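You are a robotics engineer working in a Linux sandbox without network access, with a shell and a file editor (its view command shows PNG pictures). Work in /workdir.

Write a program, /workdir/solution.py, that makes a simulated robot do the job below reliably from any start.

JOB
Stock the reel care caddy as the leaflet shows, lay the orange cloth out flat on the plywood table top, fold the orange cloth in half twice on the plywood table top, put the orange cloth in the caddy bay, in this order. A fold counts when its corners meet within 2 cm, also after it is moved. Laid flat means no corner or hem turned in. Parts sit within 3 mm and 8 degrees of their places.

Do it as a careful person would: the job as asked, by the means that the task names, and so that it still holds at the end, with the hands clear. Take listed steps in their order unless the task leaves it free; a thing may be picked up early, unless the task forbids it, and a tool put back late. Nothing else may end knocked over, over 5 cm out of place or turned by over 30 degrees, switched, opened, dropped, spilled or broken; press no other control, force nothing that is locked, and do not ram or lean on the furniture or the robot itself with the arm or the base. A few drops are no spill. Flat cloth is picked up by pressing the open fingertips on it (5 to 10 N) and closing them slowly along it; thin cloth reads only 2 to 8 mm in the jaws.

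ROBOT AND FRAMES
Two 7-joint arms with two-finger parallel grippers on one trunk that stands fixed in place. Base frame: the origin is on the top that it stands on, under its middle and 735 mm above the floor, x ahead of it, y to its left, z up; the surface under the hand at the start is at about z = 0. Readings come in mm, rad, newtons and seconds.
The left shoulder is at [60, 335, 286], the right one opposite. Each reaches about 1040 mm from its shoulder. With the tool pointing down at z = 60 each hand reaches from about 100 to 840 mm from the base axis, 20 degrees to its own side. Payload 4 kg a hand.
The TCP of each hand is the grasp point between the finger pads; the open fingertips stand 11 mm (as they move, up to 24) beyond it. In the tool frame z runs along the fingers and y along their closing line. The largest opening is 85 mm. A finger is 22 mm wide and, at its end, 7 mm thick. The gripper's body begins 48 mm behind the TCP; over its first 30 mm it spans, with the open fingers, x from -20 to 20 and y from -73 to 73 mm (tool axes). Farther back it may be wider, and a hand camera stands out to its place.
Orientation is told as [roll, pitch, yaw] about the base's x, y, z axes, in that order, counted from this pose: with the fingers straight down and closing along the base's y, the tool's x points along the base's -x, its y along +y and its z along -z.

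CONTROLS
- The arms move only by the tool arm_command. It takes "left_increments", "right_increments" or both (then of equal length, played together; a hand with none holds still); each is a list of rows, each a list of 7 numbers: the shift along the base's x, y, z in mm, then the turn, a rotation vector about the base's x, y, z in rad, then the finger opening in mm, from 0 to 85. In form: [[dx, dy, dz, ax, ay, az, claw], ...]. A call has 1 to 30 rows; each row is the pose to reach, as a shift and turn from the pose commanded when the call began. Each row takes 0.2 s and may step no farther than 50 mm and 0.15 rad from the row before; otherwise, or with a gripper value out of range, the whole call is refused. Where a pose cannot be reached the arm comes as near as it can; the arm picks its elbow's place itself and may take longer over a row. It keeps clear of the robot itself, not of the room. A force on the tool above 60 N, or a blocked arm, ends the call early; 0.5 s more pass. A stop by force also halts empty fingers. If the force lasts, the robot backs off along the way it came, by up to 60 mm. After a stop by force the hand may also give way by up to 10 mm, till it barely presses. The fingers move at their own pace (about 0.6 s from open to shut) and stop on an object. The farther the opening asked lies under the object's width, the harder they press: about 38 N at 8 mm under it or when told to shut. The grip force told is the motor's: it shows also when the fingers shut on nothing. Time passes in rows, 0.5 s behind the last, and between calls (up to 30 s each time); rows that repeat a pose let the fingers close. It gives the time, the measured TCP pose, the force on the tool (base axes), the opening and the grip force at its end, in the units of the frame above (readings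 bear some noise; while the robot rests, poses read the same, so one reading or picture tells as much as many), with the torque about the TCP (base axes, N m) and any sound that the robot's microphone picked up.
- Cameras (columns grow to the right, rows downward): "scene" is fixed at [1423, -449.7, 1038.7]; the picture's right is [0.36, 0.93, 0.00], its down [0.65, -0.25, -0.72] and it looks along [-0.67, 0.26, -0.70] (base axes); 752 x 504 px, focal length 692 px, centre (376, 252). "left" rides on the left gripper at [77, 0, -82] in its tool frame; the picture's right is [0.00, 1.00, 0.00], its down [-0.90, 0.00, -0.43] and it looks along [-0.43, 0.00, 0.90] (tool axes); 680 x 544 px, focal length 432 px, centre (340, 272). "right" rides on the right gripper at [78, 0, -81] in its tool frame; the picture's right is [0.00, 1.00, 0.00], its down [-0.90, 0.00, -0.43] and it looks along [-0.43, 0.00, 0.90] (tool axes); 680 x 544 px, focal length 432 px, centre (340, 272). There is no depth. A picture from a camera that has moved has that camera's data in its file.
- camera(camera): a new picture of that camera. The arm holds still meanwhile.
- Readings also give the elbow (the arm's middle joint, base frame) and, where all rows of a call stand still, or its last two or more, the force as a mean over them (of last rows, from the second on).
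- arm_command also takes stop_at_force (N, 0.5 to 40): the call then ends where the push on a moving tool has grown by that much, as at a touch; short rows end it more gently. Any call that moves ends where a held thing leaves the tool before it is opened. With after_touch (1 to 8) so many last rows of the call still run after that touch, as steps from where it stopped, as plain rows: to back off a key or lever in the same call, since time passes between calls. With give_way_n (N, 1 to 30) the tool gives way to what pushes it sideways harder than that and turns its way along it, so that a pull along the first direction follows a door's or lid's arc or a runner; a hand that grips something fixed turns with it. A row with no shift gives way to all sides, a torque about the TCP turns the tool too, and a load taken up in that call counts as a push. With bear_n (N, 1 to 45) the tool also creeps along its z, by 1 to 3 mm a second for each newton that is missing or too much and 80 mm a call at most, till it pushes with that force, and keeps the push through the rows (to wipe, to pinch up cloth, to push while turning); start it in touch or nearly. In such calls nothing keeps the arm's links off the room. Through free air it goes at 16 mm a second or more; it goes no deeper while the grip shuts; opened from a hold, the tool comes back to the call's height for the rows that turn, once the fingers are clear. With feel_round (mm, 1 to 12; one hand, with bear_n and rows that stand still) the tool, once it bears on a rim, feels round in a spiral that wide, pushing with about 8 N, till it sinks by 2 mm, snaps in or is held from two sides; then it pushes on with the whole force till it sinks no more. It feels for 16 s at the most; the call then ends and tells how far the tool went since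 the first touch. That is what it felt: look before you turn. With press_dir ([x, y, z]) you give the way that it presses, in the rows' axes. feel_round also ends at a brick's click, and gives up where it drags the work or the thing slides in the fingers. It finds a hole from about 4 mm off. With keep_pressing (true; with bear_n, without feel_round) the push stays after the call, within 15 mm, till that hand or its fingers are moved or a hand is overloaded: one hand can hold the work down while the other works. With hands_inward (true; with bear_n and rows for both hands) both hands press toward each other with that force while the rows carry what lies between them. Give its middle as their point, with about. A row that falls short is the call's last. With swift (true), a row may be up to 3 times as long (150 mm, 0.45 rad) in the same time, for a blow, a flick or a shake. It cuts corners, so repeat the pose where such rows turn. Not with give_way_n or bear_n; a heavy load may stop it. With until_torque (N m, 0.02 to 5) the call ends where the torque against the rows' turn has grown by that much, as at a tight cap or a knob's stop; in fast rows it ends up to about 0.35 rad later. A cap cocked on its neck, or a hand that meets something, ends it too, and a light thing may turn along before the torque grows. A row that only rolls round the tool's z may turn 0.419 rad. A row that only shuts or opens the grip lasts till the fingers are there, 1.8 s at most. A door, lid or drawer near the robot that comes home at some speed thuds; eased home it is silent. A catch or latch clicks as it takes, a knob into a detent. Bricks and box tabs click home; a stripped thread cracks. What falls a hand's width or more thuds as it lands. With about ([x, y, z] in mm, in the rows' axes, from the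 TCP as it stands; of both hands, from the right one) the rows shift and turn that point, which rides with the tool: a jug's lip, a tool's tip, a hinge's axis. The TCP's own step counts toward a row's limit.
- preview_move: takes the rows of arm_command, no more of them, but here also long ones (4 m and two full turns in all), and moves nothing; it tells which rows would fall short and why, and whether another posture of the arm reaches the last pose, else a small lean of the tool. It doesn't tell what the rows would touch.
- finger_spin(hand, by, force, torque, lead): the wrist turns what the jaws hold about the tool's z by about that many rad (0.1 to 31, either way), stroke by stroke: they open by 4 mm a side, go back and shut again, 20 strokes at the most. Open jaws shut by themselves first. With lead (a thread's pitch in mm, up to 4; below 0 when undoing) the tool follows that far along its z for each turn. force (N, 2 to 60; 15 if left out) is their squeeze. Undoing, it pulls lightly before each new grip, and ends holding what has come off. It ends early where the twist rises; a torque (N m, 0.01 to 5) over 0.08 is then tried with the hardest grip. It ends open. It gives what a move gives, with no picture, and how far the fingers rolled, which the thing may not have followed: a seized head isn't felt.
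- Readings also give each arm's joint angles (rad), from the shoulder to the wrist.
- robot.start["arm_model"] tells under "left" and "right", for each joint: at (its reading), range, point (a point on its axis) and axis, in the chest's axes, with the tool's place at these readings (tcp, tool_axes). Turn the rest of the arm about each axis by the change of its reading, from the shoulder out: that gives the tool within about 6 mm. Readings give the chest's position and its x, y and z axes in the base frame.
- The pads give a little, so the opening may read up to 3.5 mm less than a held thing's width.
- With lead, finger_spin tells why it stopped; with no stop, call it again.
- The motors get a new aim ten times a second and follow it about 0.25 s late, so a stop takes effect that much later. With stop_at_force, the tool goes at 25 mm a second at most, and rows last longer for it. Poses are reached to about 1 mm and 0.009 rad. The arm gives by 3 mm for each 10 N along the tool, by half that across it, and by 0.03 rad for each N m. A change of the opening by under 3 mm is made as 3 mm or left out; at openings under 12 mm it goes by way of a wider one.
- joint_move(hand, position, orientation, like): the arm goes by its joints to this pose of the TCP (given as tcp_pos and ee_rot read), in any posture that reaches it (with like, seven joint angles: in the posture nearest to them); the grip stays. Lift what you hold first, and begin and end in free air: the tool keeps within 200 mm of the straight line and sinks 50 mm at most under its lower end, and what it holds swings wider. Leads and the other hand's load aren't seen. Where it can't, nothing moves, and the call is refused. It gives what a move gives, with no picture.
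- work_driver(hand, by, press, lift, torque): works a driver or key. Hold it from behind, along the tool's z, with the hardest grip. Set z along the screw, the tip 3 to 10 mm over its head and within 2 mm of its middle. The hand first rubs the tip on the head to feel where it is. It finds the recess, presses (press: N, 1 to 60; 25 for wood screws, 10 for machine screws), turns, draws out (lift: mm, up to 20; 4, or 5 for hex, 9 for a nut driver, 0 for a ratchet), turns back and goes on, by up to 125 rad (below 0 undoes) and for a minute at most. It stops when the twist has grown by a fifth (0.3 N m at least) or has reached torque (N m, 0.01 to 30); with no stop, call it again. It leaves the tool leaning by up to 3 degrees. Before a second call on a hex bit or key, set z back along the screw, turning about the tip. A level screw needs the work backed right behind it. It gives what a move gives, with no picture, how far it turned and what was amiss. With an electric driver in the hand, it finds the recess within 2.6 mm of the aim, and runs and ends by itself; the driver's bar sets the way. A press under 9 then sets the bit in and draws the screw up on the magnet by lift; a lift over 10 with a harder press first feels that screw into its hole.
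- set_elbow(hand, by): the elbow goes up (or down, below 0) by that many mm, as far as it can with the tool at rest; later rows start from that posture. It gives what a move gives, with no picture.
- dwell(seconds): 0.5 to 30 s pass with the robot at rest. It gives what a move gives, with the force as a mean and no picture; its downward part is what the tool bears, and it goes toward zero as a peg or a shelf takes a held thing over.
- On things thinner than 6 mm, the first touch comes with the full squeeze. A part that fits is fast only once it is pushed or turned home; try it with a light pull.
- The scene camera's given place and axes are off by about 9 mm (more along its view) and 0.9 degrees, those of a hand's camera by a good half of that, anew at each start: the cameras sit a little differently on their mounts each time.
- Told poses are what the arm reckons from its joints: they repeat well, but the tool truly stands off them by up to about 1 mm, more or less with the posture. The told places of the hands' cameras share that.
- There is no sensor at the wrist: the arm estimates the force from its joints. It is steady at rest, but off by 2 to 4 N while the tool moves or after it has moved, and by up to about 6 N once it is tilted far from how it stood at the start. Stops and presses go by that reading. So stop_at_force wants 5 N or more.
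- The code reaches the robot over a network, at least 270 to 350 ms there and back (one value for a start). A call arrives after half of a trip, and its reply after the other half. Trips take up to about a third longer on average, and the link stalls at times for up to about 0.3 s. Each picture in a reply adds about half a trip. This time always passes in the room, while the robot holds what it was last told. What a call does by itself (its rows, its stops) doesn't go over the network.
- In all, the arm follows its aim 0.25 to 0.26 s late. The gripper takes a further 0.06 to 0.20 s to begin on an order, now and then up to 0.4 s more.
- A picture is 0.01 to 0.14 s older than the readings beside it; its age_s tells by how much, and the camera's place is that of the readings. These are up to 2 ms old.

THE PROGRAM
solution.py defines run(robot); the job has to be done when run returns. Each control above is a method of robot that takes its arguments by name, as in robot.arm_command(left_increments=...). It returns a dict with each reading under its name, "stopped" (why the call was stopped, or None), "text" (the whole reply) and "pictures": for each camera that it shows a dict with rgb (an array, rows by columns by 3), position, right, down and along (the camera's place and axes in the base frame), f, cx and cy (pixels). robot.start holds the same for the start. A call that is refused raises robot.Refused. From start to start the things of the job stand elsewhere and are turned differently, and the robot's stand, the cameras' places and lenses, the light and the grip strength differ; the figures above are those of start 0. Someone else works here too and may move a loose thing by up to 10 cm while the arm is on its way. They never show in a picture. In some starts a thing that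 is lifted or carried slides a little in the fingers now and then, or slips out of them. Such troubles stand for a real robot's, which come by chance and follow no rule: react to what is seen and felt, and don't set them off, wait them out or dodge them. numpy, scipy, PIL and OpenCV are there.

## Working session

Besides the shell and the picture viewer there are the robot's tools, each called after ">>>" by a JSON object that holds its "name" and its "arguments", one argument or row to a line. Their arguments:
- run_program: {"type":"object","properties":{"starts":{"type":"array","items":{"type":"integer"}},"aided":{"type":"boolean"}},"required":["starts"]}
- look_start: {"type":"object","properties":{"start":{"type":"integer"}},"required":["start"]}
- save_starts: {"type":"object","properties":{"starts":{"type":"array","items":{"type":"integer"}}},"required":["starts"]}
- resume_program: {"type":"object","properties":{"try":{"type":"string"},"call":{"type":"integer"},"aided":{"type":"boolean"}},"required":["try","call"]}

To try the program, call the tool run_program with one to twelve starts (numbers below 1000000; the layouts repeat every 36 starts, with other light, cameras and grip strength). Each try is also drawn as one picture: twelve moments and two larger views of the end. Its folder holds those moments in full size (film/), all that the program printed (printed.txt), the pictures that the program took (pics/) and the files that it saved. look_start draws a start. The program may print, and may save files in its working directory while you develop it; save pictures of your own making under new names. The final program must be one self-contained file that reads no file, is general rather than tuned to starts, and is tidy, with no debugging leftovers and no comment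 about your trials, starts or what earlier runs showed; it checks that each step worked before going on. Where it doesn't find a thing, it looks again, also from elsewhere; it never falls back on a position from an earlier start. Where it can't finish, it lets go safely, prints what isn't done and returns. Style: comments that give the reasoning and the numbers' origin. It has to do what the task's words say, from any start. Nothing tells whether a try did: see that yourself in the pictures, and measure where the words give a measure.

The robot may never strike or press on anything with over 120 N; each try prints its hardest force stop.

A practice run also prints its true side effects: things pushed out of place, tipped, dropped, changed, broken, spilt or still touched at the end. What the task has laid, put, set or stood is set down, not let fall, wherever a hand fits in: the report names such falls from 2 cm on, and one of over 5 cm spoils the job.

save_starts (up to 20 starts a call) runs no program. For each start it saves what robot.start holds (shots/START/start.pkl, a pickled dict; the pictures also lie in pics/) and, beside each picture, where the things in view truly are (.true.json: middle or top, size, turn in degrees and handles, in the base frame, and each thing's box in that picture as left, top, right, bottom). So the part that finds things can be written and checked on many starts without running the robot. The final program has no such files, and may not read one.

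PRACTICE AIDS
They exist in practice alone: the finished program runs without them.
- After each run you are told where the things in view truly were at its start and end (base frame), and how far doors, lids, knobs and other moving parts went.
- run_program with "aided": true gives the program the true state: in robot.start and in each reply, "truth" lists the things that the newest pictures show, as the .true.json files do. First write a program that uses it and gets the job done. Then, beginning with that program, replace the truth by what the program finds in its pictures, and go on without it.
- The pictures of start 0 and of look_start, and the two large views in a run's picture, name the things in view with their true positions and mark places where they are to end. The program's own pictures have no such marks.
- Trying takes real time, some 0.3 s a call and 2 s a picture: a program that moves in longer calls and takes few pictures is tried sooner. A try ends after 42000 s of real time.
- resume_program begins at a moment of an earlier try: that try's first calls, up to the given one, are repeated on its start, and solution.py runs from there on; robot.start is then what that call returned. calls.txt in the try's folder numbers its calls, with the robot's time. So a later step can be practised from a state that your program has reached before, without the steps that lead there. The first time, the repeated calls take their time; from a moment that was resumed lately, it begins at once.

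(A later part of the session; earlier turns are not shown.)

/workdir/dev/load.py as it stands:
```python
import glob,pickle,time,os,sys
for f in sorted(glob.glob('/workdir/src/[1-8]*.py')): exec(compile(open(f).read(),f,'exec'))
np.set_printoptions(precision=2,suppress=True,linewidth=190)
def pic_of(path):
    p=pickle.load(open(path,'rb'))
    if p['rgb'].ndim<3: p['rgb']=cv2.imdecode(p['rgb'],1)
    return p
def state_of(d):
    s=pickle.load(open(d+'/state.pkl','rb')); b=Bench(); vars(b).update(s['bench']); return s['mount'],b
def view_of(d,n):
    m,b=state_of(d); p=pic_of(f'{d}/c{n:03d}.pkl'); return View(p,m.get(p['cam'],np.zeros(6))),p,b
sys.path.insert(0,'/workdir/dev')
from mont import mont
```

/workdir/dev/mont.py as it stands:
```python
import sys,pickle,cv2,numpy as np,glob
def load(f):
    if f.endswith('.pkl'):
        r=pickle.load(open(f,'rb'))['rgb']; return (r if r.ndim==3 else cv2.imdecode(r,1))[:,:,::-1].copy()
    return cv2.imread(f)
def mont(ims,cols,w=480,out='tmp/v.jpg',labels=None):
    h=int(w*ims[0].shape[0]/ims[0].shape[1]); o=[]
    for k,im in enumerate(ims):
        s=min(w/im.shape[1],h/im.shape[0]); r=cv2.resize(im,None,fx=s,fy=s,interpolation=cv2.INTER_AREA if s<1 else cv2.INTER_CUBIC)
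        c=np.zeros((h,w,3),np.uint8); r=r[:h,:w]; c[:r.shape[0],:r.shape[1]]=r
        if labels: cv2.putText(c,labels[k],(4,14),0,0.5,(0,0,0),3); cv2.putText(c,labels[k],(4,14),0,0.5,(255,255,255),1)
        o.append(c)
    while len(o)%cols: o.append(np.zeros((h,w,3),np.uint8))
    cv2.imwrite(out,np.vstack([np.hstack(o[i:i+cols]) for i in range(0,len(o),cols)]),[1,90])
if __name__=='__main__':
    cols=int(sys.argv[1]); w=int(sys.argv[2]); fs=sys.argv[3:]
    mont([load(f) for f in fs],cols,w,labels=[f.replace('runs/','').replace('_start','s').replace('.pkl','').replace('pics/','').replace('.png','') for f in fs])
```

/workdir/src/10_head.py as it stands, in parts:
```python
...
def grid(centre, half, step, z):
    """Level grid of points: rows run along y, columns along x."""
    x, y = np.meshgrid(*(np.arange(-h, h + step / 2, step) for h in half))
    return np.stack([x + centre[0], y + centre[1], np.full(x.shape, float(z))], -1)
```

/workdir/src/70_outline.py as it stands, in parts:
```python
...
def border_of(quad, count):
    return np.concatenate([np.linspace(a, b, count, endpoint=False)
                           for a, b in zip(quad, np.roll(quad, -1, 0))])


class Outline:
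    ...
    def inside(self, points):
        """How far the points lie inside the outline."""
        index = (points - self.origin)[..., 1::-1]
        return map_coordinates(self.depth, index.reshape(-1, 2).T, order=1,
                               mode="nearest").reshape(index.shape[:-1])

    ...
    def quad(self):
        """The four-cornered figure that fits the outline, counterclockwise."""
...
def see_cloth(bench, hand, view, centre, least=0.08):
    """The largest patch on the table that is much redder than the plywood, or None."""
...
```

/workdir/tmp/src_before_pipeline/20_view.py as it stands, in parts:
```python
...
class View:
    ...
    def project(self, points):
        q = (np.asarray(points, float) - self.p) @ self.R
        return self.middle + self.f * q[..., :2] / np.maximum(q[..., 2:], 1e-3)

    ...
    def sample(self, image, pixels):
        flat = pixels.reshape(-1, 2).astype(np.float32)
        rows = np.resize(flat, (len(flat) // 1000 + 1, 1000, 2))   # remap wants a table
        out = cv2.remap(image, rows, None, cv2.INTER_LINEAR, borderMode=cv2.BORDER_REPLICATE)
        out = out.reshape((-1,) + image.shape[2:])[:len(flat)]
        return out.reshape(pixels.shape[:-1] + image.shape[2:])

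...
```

View /workdir/tmp/v1.jpg

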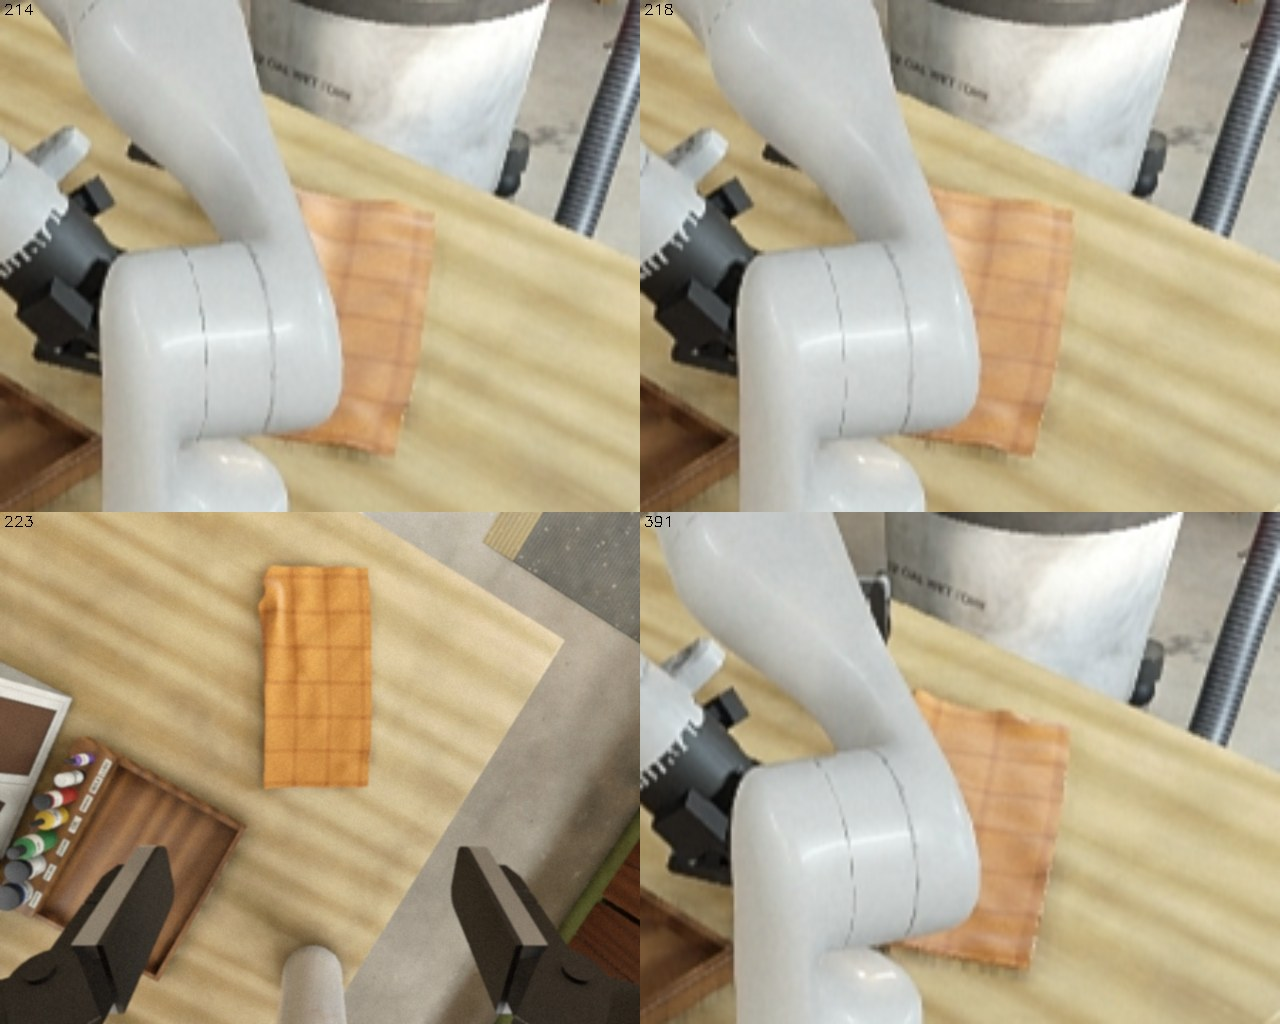

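```bash
cd /workdir; cat > dev/g3.py <<'E'
exec(open('/workdir/dev/load.py').read())
import json
from scipy.ndimage import median_filter
for a in sys.argv[1:]:
  for d in sorted(glob.glob('/workdir/runs/'+a),key=lambda d:int(d.split('start')[-1])):
    for l in open(d+'/log.txt'):
        if l.startswith('EV '):
            e=json.loads(l[3:]); o=e.get('own')
            if e['kind']=='folded' or e['kind']=='tidied' and e['says']:
                v,p,b=view_of(d,e['n']); t=[x for x in p['truth'] if x['name']=='orange cloth'][0]
                ol=see_cloth(b,p['cam'],v,np.array(t['centre'])); q=ol.quad(); o=np.array(o)
                D=np.linalg.norm(o[:,None]-o,axis=2); X=np.linalg.norm((o[:,None]-o)[...,:2],axis=2)
                ins=ol.inside(border_of(q,50)).reshape(4,50)[:,3:-2]
                cells=grid(ol.centre,(250,250),2,6); m=ol.inside(cells)>8
                g=v.sample(v.grey,v.project(cells)); g=median_filter(g,7); w=m.astype(np.float32)
                sm=cv2.GaussianBlur(g*w,(0,0),20)/(cv2.GaussianBlur(w,(0,0),20)+1e-6); r=(g-sm)[m]
                print(d[14:],'#%d L%d'%(e['n'],e.get('L',0)),'3d',int(D[D<100].max()),'xy',int(X[D<100].max()),'top',int(e['top']),'dev',np.ptp(ins,axis=1).round(1),'tips',ol.inside(q).round(),'shade %.3f %.2f %.2f'%(r.std(),*np.percentile(r,[0.3,99.7])))
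E
python3 dev/g3.py '051_start*' | sort -k3,3 -s
```

```text
051_start0 #241 L0 3d 0 xy 0 top 13 dev [ 6.5 10.4  8.   6.5] tips [-0. -7. -7. -2.] shade 0.073 -0.30 0.17
051_start2 #208 L0 3d 0 xy 0 top 15 dev [2.8 7.4 3.5 3.3] tips [-3. -3.  2. -6.] shade 0.035 -0.12 0.08
051_start3 #310 L0 3d 0 xy 0 top 14 dev [ 7.2 12.3  3.   2.6] tips [ 0. -8. -8. -4.] shade 0.040 -0.16 0.09
051_start9 #332 L0 3d 0 xy 0 top 26 dev [4.1 9.1 9.3 4.8] tips [-5. -2. -7.  3.] shade 0.057 -0.23 0.13
051_start10 #198 L0 3d 0 xy 0 top 17 dev [ 6.8  7.3 11.5 13.6] tips [ -9.  -5.  -5. -15.] shade 0.082 -0.39 0.21
051_start13 #306 L0 3d 0 xy 0 top 12 dev [6.5 4.5 5.6 3.8] tips [ 1. -4. -4. -6.] shade 0.036 -0.13 0.07
051_start15 #191 L0 3d 0 xy 0 top 9 dev [6.3 8.4 5.7 6. ] tips [-2. -8. -4. -3.] shade 0.051 -0.20 0.13
051_start15 #371 L0 3d 0 xy 0 top 14 dev [ 6.1 11.   4.3  8.9] tips [-2. -6. -5. -3.] shade 0.077 -0.29 0.17
051_start17 #181 L0 3d 0 xy 0 top 19 dev [ 5.9 10.4  5.7  9.4] tips [-4. -2. -8. -8.] shade 0.050 -0.19 0.13
051_start24 #342 L0 3d 0 xy 0 top 15 dev [6.6 9.6 5.2 4.7] tips [-4. -9. -3. -5.] shade 0.049 -0.17 0.11
051_start28 #327 L0 3d 0 xy 0 top 14 dev [6.2 9.9 6.7 3.3] tips [-4. -4. -4. -5.] shade 0.070 -0.41 0.15
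051_start31 #267 L0 3d 0 xy 0 top 15 dev [2.6 4.5 4.5 4.5] tips [-1. -3. -5. -3.] shade 0.063 -0.29 0.14
051_start0 #286 L155 3d 12 xy 4 top 26 dev [6.1 4.6 4.4 3.2] tips [-3. -4. -2. -4.] shade 0.069 -0.22 0.17
051_start2 #251 L155 3d 16 xy 5 top 17 dev [2.7 3.3 2.8 2.8] tips [-1. -3.  1. -4.] shade 0.038 -0.11 0.09
051_start2 #274 L155 3d 19 xy 12 top 24 dev [4.4 3.2 4.3 4.6] tips [-2.  1. -3. -7.] shade 0.035 -0.09 0.09
051_start3 #347 L155 3d 11 xy 5 top 15 dev [3.1 3.2 3.6 3.3] tips [-0. -2. -2. -4.] shade 0.045 -0.13 0.13
051_start3 #370 L155 3d 16 xy 12 top 27 dev [4.8 5.4 5.6 2.9] tips [-1. -4. -2. -3.] shade 0.057 -0.30 0.10
051_start9 #378 L155 3d 22 xy 21 top 20 dev [3.8 3.8 3.7 2.7] tips [-2. -2.  0. -5.] shade 0.068 -0.20 0.16
051_start9 #401 L155 3d 21 xy 21 top 33 dev [4.1 8.5 5.3 8.3] tips [ -5.  -3.  -1. -10.] shade 0.091 -0.25 0.17
051_start10 #258 L155 3d 4 xy 3 top 18 dev [3.7 2.9 5.9 4.4] tips [-1. -3. -6. -4.] shade 0.061 -0.16 0.14
051_start10 #282 L155 3d 9 xy 9 top 27 dev [5.1 5.  5.3 9.3] tips [-3. -5. -5. -8.] shade 0.068 -0.40 0.14
051_start13 #354 L155 3d 11 xy 7 top 15 dev [4.3 4.2 3.1 2.2] tips [-1. -1. -3. -4.] shade 0.038 -0.12 0.12
051_start13 #389 L155 3d 12 xy 8 top 22 dev [3.6 3.  6.6 5.3] tips [-0. -2. -2. -8.] shade 0.036 -0.12 0.08
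051_start15 #252 L155 3d 37 xy 37 top 35 dev [ 5.5  3.1  8.3 12.1] tips [ -5.  -3.  -5. -12.] shade 0.112 -0.46 0.30
051_start15 #416 L155 3d 18 xy 10 top 18 dev [4.8 3.  2.9 2.1] tips [-3. -1. -1. -3.] shade 0.067 -0.21 0.15
051_start15 #438 L155 3d 23 xy 15 top 34 dev [ 8.1 18.3 11.7  5.2] tips [ -6.  -4. -12.  -3.] shade 0.077 -0.56 0.12
051_start17 #224 L155 3d 20 xy 14 top 31 dev [3.  8.9 7.3 2.5] tips [-1. -2. -7. -6.] shade 0.051 -0.16 0.13
051_start17 #247 L155 3d 28 xy 25 top 34 dev [ 3.2 16.4  5.7  2.5] tips [ -3.  -2. -11.   2.] shade 0.066 -0.30 0.13
051_start24 #403 L155 3d 23 xy 19 top 23 dev [2.9 5.2 4.  2.8] tips [-1. -1.  0. -1.] shade 0.053 -0.19 0.09
051_start24 #426 L155 3d 31 xy 27 top 32 dev [8.6 3.6 8.1 4.3] tips [-8.  1. -5. -6.] shade 0.075 -0.37 0.12
051_start31 #318 L155 3d 17 xy 17 top 25 dev [3.6 5.8 3.6 1.2] tips [-1. -0. -3. -3.] shade 0.089 -0.25 0.28
051_start31 #339 L155 3d 17 xy 17 top 34 dev [4.1 7.8 4.8 5. ] tips [-2. -4. -5. -6.] shade 0.066 -0.22 0.17
051_start0 #262 L310 3d 19 xy 19 top 18 dev [6.5 4.2 5.7 3.2] tips [ 1. -1. -5. -3.] shade 0.065 -0.33 0.21
051_start2 #226 L310 3d 16 xy 6 top 16 dev [6.7 3.6 4.8 4.8] tips [-2.  2. -3. -4.] shade 0.035 -0.11 0.07
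051_start3 #330 L310 3d 20 xy 13 top 16 dev [3.3 3.3 4.2 2.5] tips [-2. -5. -7. -2.] shade 0.038 -0.12 0.08
051_start9 #349 L310 3d 24 xy 10 top 23 dev [4.9 2.2 6.6 3.8] tips [-1. -4. -7. -2.] shade 0.062 -0.37 0.15
051_start10 #225 L310 3d 4 xy 4 top 12 dev [8.4 3.  8.  4.2] tips [-1. -1. -4. -6.] shade 0.056 -0.19 0.17
051_start13 #323 L310 3d 8 xy 4 top 15 dev [6.1 3.3 5.7 3.1] tips [-1.  4. -6. -4.] shade 0.031 -0.09 0.06
051_start15 #223 L310 3d 37 xy 37 top 21 dev [6.1 7.  8.8 3.4] tips [ -5.  -6. -11.   2.] shade 0.068 -0.30 0.24
051_start15 #396 L310 3d 6 xy 5 top 15 dev [4.8 3.8 4.  3.1] tips [-2. -6. -6.  1.] shade 0.040 -0.19 0.08
051_start17 #199 L310 3d 24 xy 20 top 23 dev [ 8.9 13.   5.5  4.1] tips [-3.  1.  1. -5.] shade 0.048 -0.22 0.15
051_start24 #359 L310 3d 24 xy 17 top 19 dev [4.8 4.  5.7 2.3] tips [ 2. -2. -6. -4.] shade 0.038 -0.12 0.08
051_start28 #344 L310 3d 25 xy 25 top 29 dev [11.4  3.1 14.3 19.2] tips [ -4.  -2.  -9. -15.] shade 0.078 -0.35 0.18
051_start31 #285 L310 3d 19 xy 10 top 18 dev [3.4 4.  4.5 2.7] tips [-3. -7. -2.  1.] shade 0.056 -0.21 0.14
```

```bash
cd /workdir; python3 - <<'E'
import re,glob
for d in sorted(glob.glob('runs/051_start*'),key=lambda d:int(d.split('start')[-1])):
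    out=[]
    for l in open(d+'/log.txt'):
        m=re.match(r'  #(\d+) .*?\| l \[(.*?)\].*?q3,5,6,7 \[(.*?)\] ez(\d+)',l)
        if m:
            p=[round(float(x)) for x in m[2].split()]; q=[float(x) for x in m[3].split()]
            if int(m[4])<385 or abs(q[0])>0.95: out.append('#%s %s q3 %.1f q6 %.1f ez%s%s'%(m[1],p,q[0],q[2],m[4],' STOP' if 'blocked' in l else ''))
    print(d[14:],len(out),' | '.join(out[::max(1,len(out)//7)][:9]))
E
ls runs/051_start13; grep -il leaflet runs/051_start*/*.txt
```

```text
0 31 #259 [380, 400, 450] q3 -1.4 q6 1.8 ez696 | #270 [380, 400, 450] q3 -1.4 q6 1.8 ez695 | #287 [377, 121, 257] q3 -1.9 q6 0.7 ez705 | #302 [380, 400, 450] q3 -1.4 q6 1.8 ez695 | #316 [380, 400, 450] q3 -1.4 q6 1.8 ez697 | #322 [567, -267, 74] q3 -1.2 q6 0.7 ez362 STOP | #326 [559, -264, 36] q3 -1.1 q6 0.6 ez355 | #357 [969, 24, 89] q3 -0.6 q6 0.2 ez350
2 5 #164 [844, -10, 31] q3 -0.5 q6 0.8 ez379 | #165 [838, -28, 27] q3 -0.5 q6 0.8 ez376 | #166 [836, -28, 31] q3 -0.5 q6 0.8 ez379 | #195 [686, -161, 27] q3 -0.7 q6 1.1 ez360 | #196 [684, -160, 32] q3 -0.7 q6 1.2 ez363
3 11 #1 [408, 210, 451] q3 -1.5 q6 1.9 ez670 | #218 [632, -1, 32] q3 1.2 q6 0.4 ez347 | #219 [633, -1, 31] q3 1.2 q6 0.4 ez350 | #220 [636, 0, 46] q3 1.2 q6 0.4 ez363 | #221 [635, 0, 143] q3 1.2 q6 0.3 ez464 | #222 [635, 0, 143] q3 1.1 q6 0.2 ez491 | #223 [380, 401, 450] q3 1.8 q6 1.7 ez706 | #226 [750, 88, 186] q3 1.6 q6 1.4 ez432 | #227 [751, 90, 251] q3 1.6 q6 1.5 ez457
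9 14 #1 [490, 235, 450] q3 -1.2 q6 1.9 ez653 | #166 [923, -151, 78] q3 -0.5 q6 -0.2 ez307 | #168 [930, -140, 171] q3 -0.4 q6 -0.1 ez379 | #223 [863, 52, 30] q3 0.5 q6 0.8 ez368 | #237 [909, -10, 26] q3 0.1 q6 0.5 ez366 | #252 [873, 112, 27] q3 0.2 q6 0.9 ez376 | #282 [687, -180, 28] q3 -0.3 q6 1.1 ez379
10 26 #184 [912, 19, 47] q3 -0.5 q6 0.5 ez378 | #187 [906, 0, 28] q3 -0.4 q6 0.5 ez366 | #209 [776, 36, 27] q3 -0.9 q6 1.0 ez348 | #224 [381, 400, 451] q3 1.9 q6 1.7 ez705 | #235 [380, 401, 450] q3 1.9 q6 1.7 ez706 | #247 [380, 400, 450] q3 1.9 q6 1.7 ez706 | #259 [378, 89, 256] q3 1.8 q6 0.9 ez673 | #268 [379, 400, 450] q3 2.3 q6 1.7 ez707 | #281 [380, 400, 450] q3 2.3 q6 1.7 ez707
13 28 #152 [636, 21, 35] q3 1.1 q6 -0.3 ez395 | #158 [380, 400, 450] q3 1.7 q6 1.8 ez698 | #163 [686, 26, 28] q3 1.1 q6 1.5 ez372 | #167 [668, 39, 366] q3 1.6 q6 1.6 ez469 | #174 [729, 37, 33] q3 0.9 q6 1.4 ez381 | #191 [842, -215, 32] q3 -0.9 q6 0.1 ez279 | #195 [856, -202, 119] q3 -0.4 q6 0.3 ez369
15 8 #164 [492, -359, 27] q3 0.1 q6 1.1 ez367 | #165 [490, -358, 32] q3 0.0 q6 1.1 ez371 | #314 [554, -432, 47] q3 -0.3 q6 0.5 ez375 | #315 [554, -432, 29] q3 -0.4 q6 0.5 ez363 | #316 [574, -426, 27] q3 -0.4 q6 0.5 ez353 | #317 [572, -424, 29] q3 -0.4 q6 0.5 ez355 | #354 [533, -249, 27] q3 -0.2 q6 1.4 ez361 | #355 [532, -247, 30] q3 -0.2 q6 1.4 ez362
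17 7 #183 [790, 39, 47] q3 0.1 q6 1.2 ez381 | #184 [791, 39, 30] q3 0.1 q6 1.1 ez372 | #185 [790, 39, 26] q3 0.1 q6 1.1 ez378 | #186 [786, 39, 31] q3 0.1 q6 1.1 ez381 | #189 [740, -56, 62] q3 -1.1 q6 -0.8 ez332 STOP | #193 [720, -69, 36] q3 -1.0 q6 -0.9 ez321 | #195 [683, -80, 128] q3 -1.1 q6 -0.9 ez404
22 36 #216 [697, -211, 94] q3 -0.9 q6 0.8 ez382 | #221 [715, -209, 26] q3 -0.9 q6 0.8 ez321 | #253 [724, 30, 31] q3 0.4 q6 1.5 ez357 | #281 [895, 107, 31] q3 0.5 q6 0.7 ez382 | #295 [896, 75, 26] q3 0.6 q6 0.8 ez343 | #349 [861, -76, 29] q3 -0.1 q6 0.6 ez368 | #358 [874, -186, 26] q3 -1.1 q6 0.2 ez227 | #367 [891, 23, 26] q3 0.6 q6 0.5 ez367
24 15 #154 [810, 147, 360] q3 1.0 q6 0.6 ez600 | #276 [868, -61, 30] q3 0.3 q6 0.5 ez373 | #278 [864, -81, 28] q3 0.3 q6 0.6 ez357 | #280 [868, -59, 23] q3 0.3 q6 0.5 ez371 | #286 [869, -61, 30] q3 0.3 q6 0.6 ez367 | #288 [868, -81, 29] q3 0.3 q6 0.6 ez351 | #301 [833, 63, 33] q3 0.2 q6 1.0 ez383 | #316 [600, -212, 32] q3 -0.5 q6 1.3 ez364
28 20 #169 [638, 24, 142] q3 -1.0 q6 1.2 ez510 | #180 [704, 2, 359] q3 -1.2 q6 1.0 ez584 | #184 [650, 34, 31] q3 -1.0 q6 1.4 ez401 | #186 [661, 51, 121] q3 -1.1 q6 1.5 ez443 | #224 [659, -248, 46] q3 -0.7 q6 0.9 ez351 | #226 [680, -249, 26] q3 -0.7 q6 1.0 ez306 | #256 [745, -45, 27] q3 -0.0 q6 1.2 ez381 | #271 [896, 54, 30] q3 0.2 q6 0.6 ez376 | #273 [899, 34, 27] q3 0.2 q6 0.7 ez351
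31 21 #145 [624, -380, 46] q3 -0.0 q6 0.5 ez381 | #148 [610, -394, 29] q3 0.0 q6 0.5 ez366 | #165 [379, 400, 450] q3 -1.9 q6 1.9 ez645 | #169 [612, -390, 46] q3 -0.8 q6 0.6 ez354 | #172 [596, -401, 32] q3 -0.7 q6 0.6 ez350 | #214 [624, -290, 30] q3 -0.3 q6 0.9 ez349 | #244 [573, -394, 30] q3 0.2 q6 0.6 ez374
c005.pkl
c008.pkl
c011.pkl
c014.pkl
c016.pkl
c019.pkl
c022.pkl
c025.pkl
c028.pkl
c030.pkl
c033.pkl
c035.pkl
c037.pkl
c040.pkl
c043.pkl
c049.pkl
c051.pkl
c054.pkl
c057.pkl
c063.pkl
c065.pkl
c068.pkl
c071.pkl
c077.pkl
c079.pkl
c082.pkl
c085.pkl
c091.pkl
c093.pkl
c096.pkl
c099.pkl
c105.pkl
c107.pkl
c110.pkl
c113.pkl
c119.pkl
c121.pkl
c124.pkl
c127.pkl
c131.pkl
c139.pkl
c141.pkl
c159.pkl
c180.pkl
c197.pkl
c212.pkl
c214.pkl
c230.pkl
c245.pkl
c260.pkl
c277.pkl
c290.pkl
c306.pkl
c315.pkl
c319.pkl
c323.pkl
c332.pkl
c334.pkl
c341.pkl
c343.pkl
c354.pkl
c356.pkl
c364.pkl
c371.pkl
c378.pkl
c389.pkl
calls.txt
film
film.png
log.txt
pics
printed.txt
solution.py
state.pkl
state_end.pkl
```

```bash
cd /workdir; for s in 0:293:317 15:259:283 13:361:382; do IFS=: read a b c <<< $s; echo == $a; awk -v b=$b -v c=$c '/^  #[0-9]/{n=substr($1,2)+0} n>b&&n<=c' runs/051_start$a/log.txt | cut -c1-330 | sed -e 's/q3,5,6,7.*ez[0-9]*//g' -e 's/"area.*"quad"//' | grep -v picture | grep -v '| l .*| r' | cut -c1-260; done
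```

```text
== 0
  #294 765s/4109r   | r [ 606.4 -348.2   87.8] F[0 1 1] w70.3 g0 
NOTE slid ([[530.0, -417.0], [685.0, -417.0], [685.0, -262.0], [530.0, -262.0]], np.float64(-1.53))
  #295 769s/4120r   | l [380.  399.8 450.6] F[-1  0 -2] w84.7 g0 
EV {"kind": "look", "n": 296, "t": 769, : [[529.33, -415.45], [682.26, -414.84], [685.61, -258.32], [525.58, -256.03]], "own": [[682.0, -414.0, 2.0], [682.0, -413.0, 0.0], [678.0, -415.0, 13.0], [677.0, -413.0, 11.0]], "open": 0.26, "top": 27.0}
NOTE edge (array([13.8, 13.7]), 'right', array([ 613.01, -429.29,    6.84,   -0.2 ,    0.34,    1.33,   50.  ]), array([359.43, -10.14,  38.08,  -1.53,   0.62,  -0.19,   0.  ])) (array([ 478.18, -401.82,    0.  ]), array([-0.,  1.,  0.]))
  #297 772s/4131r   | l [380.4 400.3 450.1] F[ 1 -2 -2] w84.7 g0 
  #298 775s/4139r   | r [ 613.3 -464.1    6.3] F[0 4 1] w50.4 g0 
  #299 778s/4145r  {'stop_at_force': 10} | r [ 612.7 -429.6    7.5] F[-2  3  1] w50.4 g0 
  #300 780s/4165r   | r [ 612.9 -428.3    8.2] F[0 2 3] w3.8 g38 
  #301 784s/4186r   | r [ 613.2 -459.5  149.1] F[ 0  2 -1] w50.0 g0 
  #302 786s/4192r   | l [380.4 400.2 450.2] F[ 1 -2 -2] w84.7 g0 
EV {"kind": "look", "n": 303, "t": 786, : [[525.38, -256.43], [529.79, -416.16], [681.94, -416.03], [685.56, -258.63]], "own": [[682.0, -415.0, 2.0], [682.0, -414.0, 0.0], [677.0, -416.0, 12.0], [678.0, -414.0, 10.0]], "open": 0.26, "top": 27.0}
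  #304 790s/4202r   | l [379.6 399.8 449.3] F[ 0 -1 -2] w84.7 g0 
  #305 791s/4205r   | r [ 605.4 -345.8   41.4] F[-2  1  2] w70.0 g0 
  #306 793s/4213r   | r [ 605.7 -346.6   24. ] F[0 2 2] w70.0 g0 
  #307 795s/4234r  {'bear_n': 5, 'press_dir': [0, 0, -1]} | r [ 608.1 -353.5   19.9] F[-1  1  4] w70.3 g2 
  #308 797s/4246r   | r [ 608.2 -353.8   88.3] F[-1  0  1] w70.0 g0 
NOTE slid ([[530.0, -424.0], [685.0, -424.0], [685.0, -269.0], [530.0, -269.0]], np.float64(0.0))
  #309 800s/4253r   | l [379.7 399.6 450.8] F[ 0  0 -1] w84.7 g0 
EV {"kind": "look", "n": 310, "t": 800, : [[527.46, -263.46], [531.58, -422.87], [684.0, -421.79], [687.37, -264.96]], "own": [[684.0, -421.0, 0.0], [684.0, -419.0, -4.0], [680.0, -423.0, 10.0], [679.0, -421.0, 8.0]], "open": 0.26, "top": 26.0}
NOTE edge (array([21.25, 20.64]), 'right', array([ 615.  , -429.3 ,    6.84,   -0.2 ,    0.33,    1.33,   50.  ]), array([366.4 ,  -9.33,  38.08,  -1.53,   0.62,  -0.19,   0.  ])) (array([ 468.87, -401.82,    0.  ]), array([-0.,  1.,  0.]))
  #311 803s/4262r   | l [380.3 400.6 449.4] F[ 1 -2 -2] w84.7 g0 
  #312 806s/4268r   | r [ 615.2 -463.8    6.5] F[-2  4  1] w50.0 g0 
  #313 808s/4273r  {'stop_at_force': 10} | r [ 614.9 -429.4    7. ] F[1 3 0] w50.0 g0 
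  #314 811s/4289r   | r [ 614.7 -429.2    8.2] F[-1  3  3] w3.8 g38 
  #315 815s/4304r   | r [ 614.8 -458.7  149.6] F[0 1 1] w50.4 g0 
  #316 817s/4310r   | l [379.9 400.  450.1] F[ 1 -1 -1] w84.7 g0 
EV {"kind": "look", "n": 317, "t": 817, : [[527.03, -264.57], [531.71, -423.54], [684.2, -422.36], [687.01, -265.37]], "own": [[684.0, -421.0, -1.0], [684.0, -419.0, -4.0], [679.0, -424.0, 10.0], [679.0, -421.0, 8.0]], "open": 0.26, "top": 26.0}
NOTE faces False
EV {"kind": "stowed", "n": 317, "t": 817, "ok": false, "own": [[684.0, -421.0, -1.0], [684.0, -419.0, -4.0], [679.0, -424.0, 10.0], [679.0, -421.0, 8.0]], "open": 0.26, "top": 26.0}
== 15
  #260 702s/3807r   | r [ 371.  -653.1   88.5] F[ 0 -1 -1] w70.4 g0 
NOTE slid ([[269.0, -648.0], [379.0, -757.0], [488.0, -647.0], [378.0, -538.0]], np.float64(-1.59))
  #261 706s/3818r   | l [379.3 399.1 449.8] F[ 2 -2 -2] w85.1 g0 
EV {"kind": "look", "n": 262, "t": 706, : [[265.15, -648.48], [383.61, -756.12], [487.18, -639.51], [378.05, -531.87]], "own": [[378.0, -751.0, 4.0], [396.0, -717.0, 1.0], [383.0, -739.0, 10.0], [385.0, -751.0, 9.0]], "open": 0.26, "top": 34.0}
NOTE edge (array([18.9 , 11.56]), 'right', array([ 323.35, -718.22,    6.95,   -0.85,    1.04,    0.88,   50.  ]), array([ 365.91, -180.06,   38.51,    0.74,   -0.34,    0.52,    0.  ])) (array([ 227.03, -583.83,    0.  ]), array([ 0.71,  0.71, -0.  ]))
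  #263 710s/3830r   | l [380.1 400.6 450.4] F[ 1 -2 -1] w85.1 g0 
  #264 712s/3837r   | r [ 299.4 -743.8    6.9] F[ 2  2 -3] w50.4 g0 
  #265 714s/3844r  {'stop_at_force': 10} | r [ 323.9 -718.5    6.8] F[ 1 -1 -4] w50.4 g0 
  #266 717s/3865r   | r [ 324.1 -718.1    8.4] F[ 2  1 -1] w2.9 g40 
  #267 721s/3886r   | r [ 303.6 -740.   149.3] F[ 1 -1 -2] w50.4 g0 
  #268 724s/3893r   | l [380.3 399.4 449.6] F[ 0 -1 -1] w85.1 g0 
EV {"kind": "look", "n": 269, "t": 724, : [[264.83, -648.72], [384.51, -755.37], [486.83, -639.53], [377.27, -532.18]], "own": [[378.0, -752.0, -2.0], [396.0, -717.0, 1.0], [382.0, -739.0, 8.0], [385.0, -752.0, 6.0]], "open": 0.26, "top": 34.0}
  #270 728s/3904r   | l [380.  400.4 449.8] F[ 0 -1 -1] w85.1 g0 
  #271 729s/3909r   | r [ 372.7 -650.1   40.8] F[ 0  0 -1] w70.4 g0 
  #272 731s/3920r   | r [ 371.9 -650.5   23.7] F[-1 -1  1] w70.4 g0 
  #273 733s/3944r  {'bear_n': 5, 'press_dir': [0, 0, -1]} | r [ 370.  -657.3   21.1] F[2 2 3] w70.7 g1 
  #274 734s/3956r   | r [ 368.6 -657.7   89. ] F[-1 -2 -2] w70.4 g0 
NOTE slid ([[264.0, -652.0], [374.0, -761.0], [483.0, -652.0], [373.0, -542.0]], np.float64(-0.04))
  #275 737s/3963r   | l [380.  400.4 449.8] F[ 0 -1 -1] w85.1 g0 
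EV {"kind": "look", "n": 276, "t": 737, : [[263.46, -651.21], [379.31, -760.92], [487.48, -648.42], [380.44, -537.96]], "own": [[374.0, -757.0, -4.0], [392.0, -724.0, 1.0], [378.0, -745.0, 8.0], [380.0, -758.0, 6.0]], "open": 0.26, "top": 33.0}
NOTE edge (array([22.42, 18.87]), 'right', array([ 323.96, -717.75,    6.95,   -0.88,    1.08,    0.84,   50.  ]), array([ 361.97, -176.09,   38.51,    0.74,   -0.34,    0.52,    0.  ])) (array([ 227.15, -583.72,    0.  ]), array([ 0.7 ,  0.71, -0.  ]))
  #277 741s/3972r   | l [380.1 399.4 450.7] F[ 1  0 -2] w85.1 g0 
  #278 744s/3979r   | r [ 298.9 -742.2    7. ] F[ 3  1 -3] w50.4 g0 
  #279 746s/3986r  {'stop_at_force': 10} | r [ 324.6 -718.     7.1] F[ 2 -1 -4] w50.4 g0 
  #280 749s/4001r   | r [ 325.4 -717.6    9.3] F[2 1 0] w3.6 g40 
  #281 752s/4019r   | r [ 302.4 -738.4  149.1] F[ 0  1 -3] w50.0 g0 
  #282 755s/4027r   | l [380.  399.8 449.9] F[ 1 -1 -1] w85.1 g0 
EV {"kind": "look", "n": 283, "t": 755, : [[262.74, -652.08], [379.31, -761.0], [486.85, -649.21], [379.89, -538.67]], "own": [[373.0, -757.0, -6.0], [391.0, -725.0, 1.0], [378.0, -746.0, 7.0], [379.0, -759.0, 5.0]], "open": 0.26, "top": 33.0}
NOTE faces False
EV {"kind": "stowed", "n": 283, "t": 755, "ok": false, "own": [[373.0, -757.0, -6.0], [391.0, -725.0, 1.0], [378.0, -746.0, 7.0], [379.0, -759.0, 5.0]], "open": 0.26, "top": 33.0}
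== 13
  #362 986s/6313r   | r [ 626.2 -348.7   86.9] F[0 0 1] w70.4 g0 
NOTE slid ([[550.0, -417.0], [705.0, -418.0], [706.0, -263.0], [551.0, -262.0]], np.float64(-1.55))
  #363 990s/6320r   | l [380.1 399.8 450. ] F[ 0 -2 -1] w85.1 g0 
EV {"kind": "look", "n": 364, "t": 990, : [[548.1, -258.52], [548.63, -418.55], [708.05, -414.72], [705.9, -258.93]], "own": [[704.0, -413.0, 1.0], [702.0, -411.0, 5.0], [706.0, -413.0, 7.0], [699.0, -415.0, 12.0]], "open": 0.27, "top": 15.0}
NOTE edge (array([16.12, 11.48]), 'right', array([ 635.66, -430.89,    6.84,   -0.19,    0.33,    1.33,   50.  ]), array([536.91, -23.37,  38.08,   1.48,  -0.6 ,   0.27,   0.  ])) (array([ 506.95, -402.22,    0.  ]), array([ 0.01,  1.  , -0.  ]))
  #365 993s/6328r   | l [380.2 399.7 450. ] F[ 0 -2 -1] w85.1 g0 
  #366 996s/6334r   | r [ 635.9 -465.7    6.9] F[4 1 1] w50.4 g0 
  #367 998s/6340r  {'stop_at_force': 10} | r [ 635.9 -431.     6.5] F[ 4 -1  3] w50.4 g0 
  #368 1001s/6355r   | r [ 636.1 -430.6    8.4] F[4 0 4] w3.7 g43 
  #369 1005s/6371r   | r [ 635.8 -460.2  149. ] F[2 0 0] w49.9 g0 
  #370 1007s/6377r   | l [380.4 400.4 449.7] F[ 1 -2  0] w85.1 g0 
EV {"kind": "look", "n": 371, "t": 1007, : [[548.48, -259.23], [548.07, -418.92], [708.07, -415.25], [705.76, -258.72]], "own": [[704.0, -413.0, 1.0], [702.0, -412.0, 5.0], [706.0, -413.0, 7.0], [699.0, -415.0, 12.0]], "open": 0.27, "top": 15.0}
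  #372 1011s/6387r   | l [380.  399.7 451. ] F[ 1 -1  0] w85.1 g0 
  #373 1012s/6390r   | r [ 627.3 -347.7   40.8] F[ 0  1 -1] w69.9 g0 
  #374 1014s/6397r   | r [ 627.1 -346.8   23.9] F[0 0 1] w69.9 g0 
  #375 1017s/6420r  {'bear_n': 5, 'press_dir': [0, 0, -1]} | r [ 610.2 -354.7   19.7] F[3 2 4] w70.4 g1 
  #376 1018s/6429r   | r [ 607.7 -355.3   87.4] F[1 1 0] w69.9 g0 
NOTE slid ([[530.0, -425.0], [685.0, -426.0], [686.0, -271.0], [531.0, -270.0]], np.float64(-0.01))
  #377 1021s/6435r   | l [379.8 399.6 449.9] F[ 1 -1  0] w85.1 g0 
EV {"kind": "look", "n": 378, "t": 1021, : [[529.14, -423.21], [688.0, -422.59], [689.13, -267.67], [531.27, -265.18]], "own": [[685.0, -420.0, -7.0], [683.0, -419.0, -4.0], [686.0, -421.0, -3.0], [680.0, -424.0, 5.0]], "open": 0.27, "top": 15.0}
NOTE edge (array([20.68, 19.27]), 'right', array([ 615.68, -430.87,    6.84,   -0.21,    0.35,    1.32,   50.  ]), array([529.05, -23.3 ,  38.08,   1.48,  -0.6 ,   0.27,   0.  ])) (array([ 486.94, -402.32,    0.  ]), array([ 0.,  1., -0.]))
  #379 1025s/6443r   | l [379.7 400.  449.8] F[2 0 0] w85.1 g0 
  #380 1028s/6449r   | r [ 615.2 -465.3    6.6] F[5 1 2] w49.9 g0 
  #381 1030s/6454r  {'stop_at_force': 10} | r [ 615.7 -430.9    7.4] F[ 5 -1  2] w49.9 g0 
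  #382 1032s/6468r   | r [ 615.7 -430.8    7.7] F[5 0 5] w3.9 g44 
NOTE clamped 3.9
```

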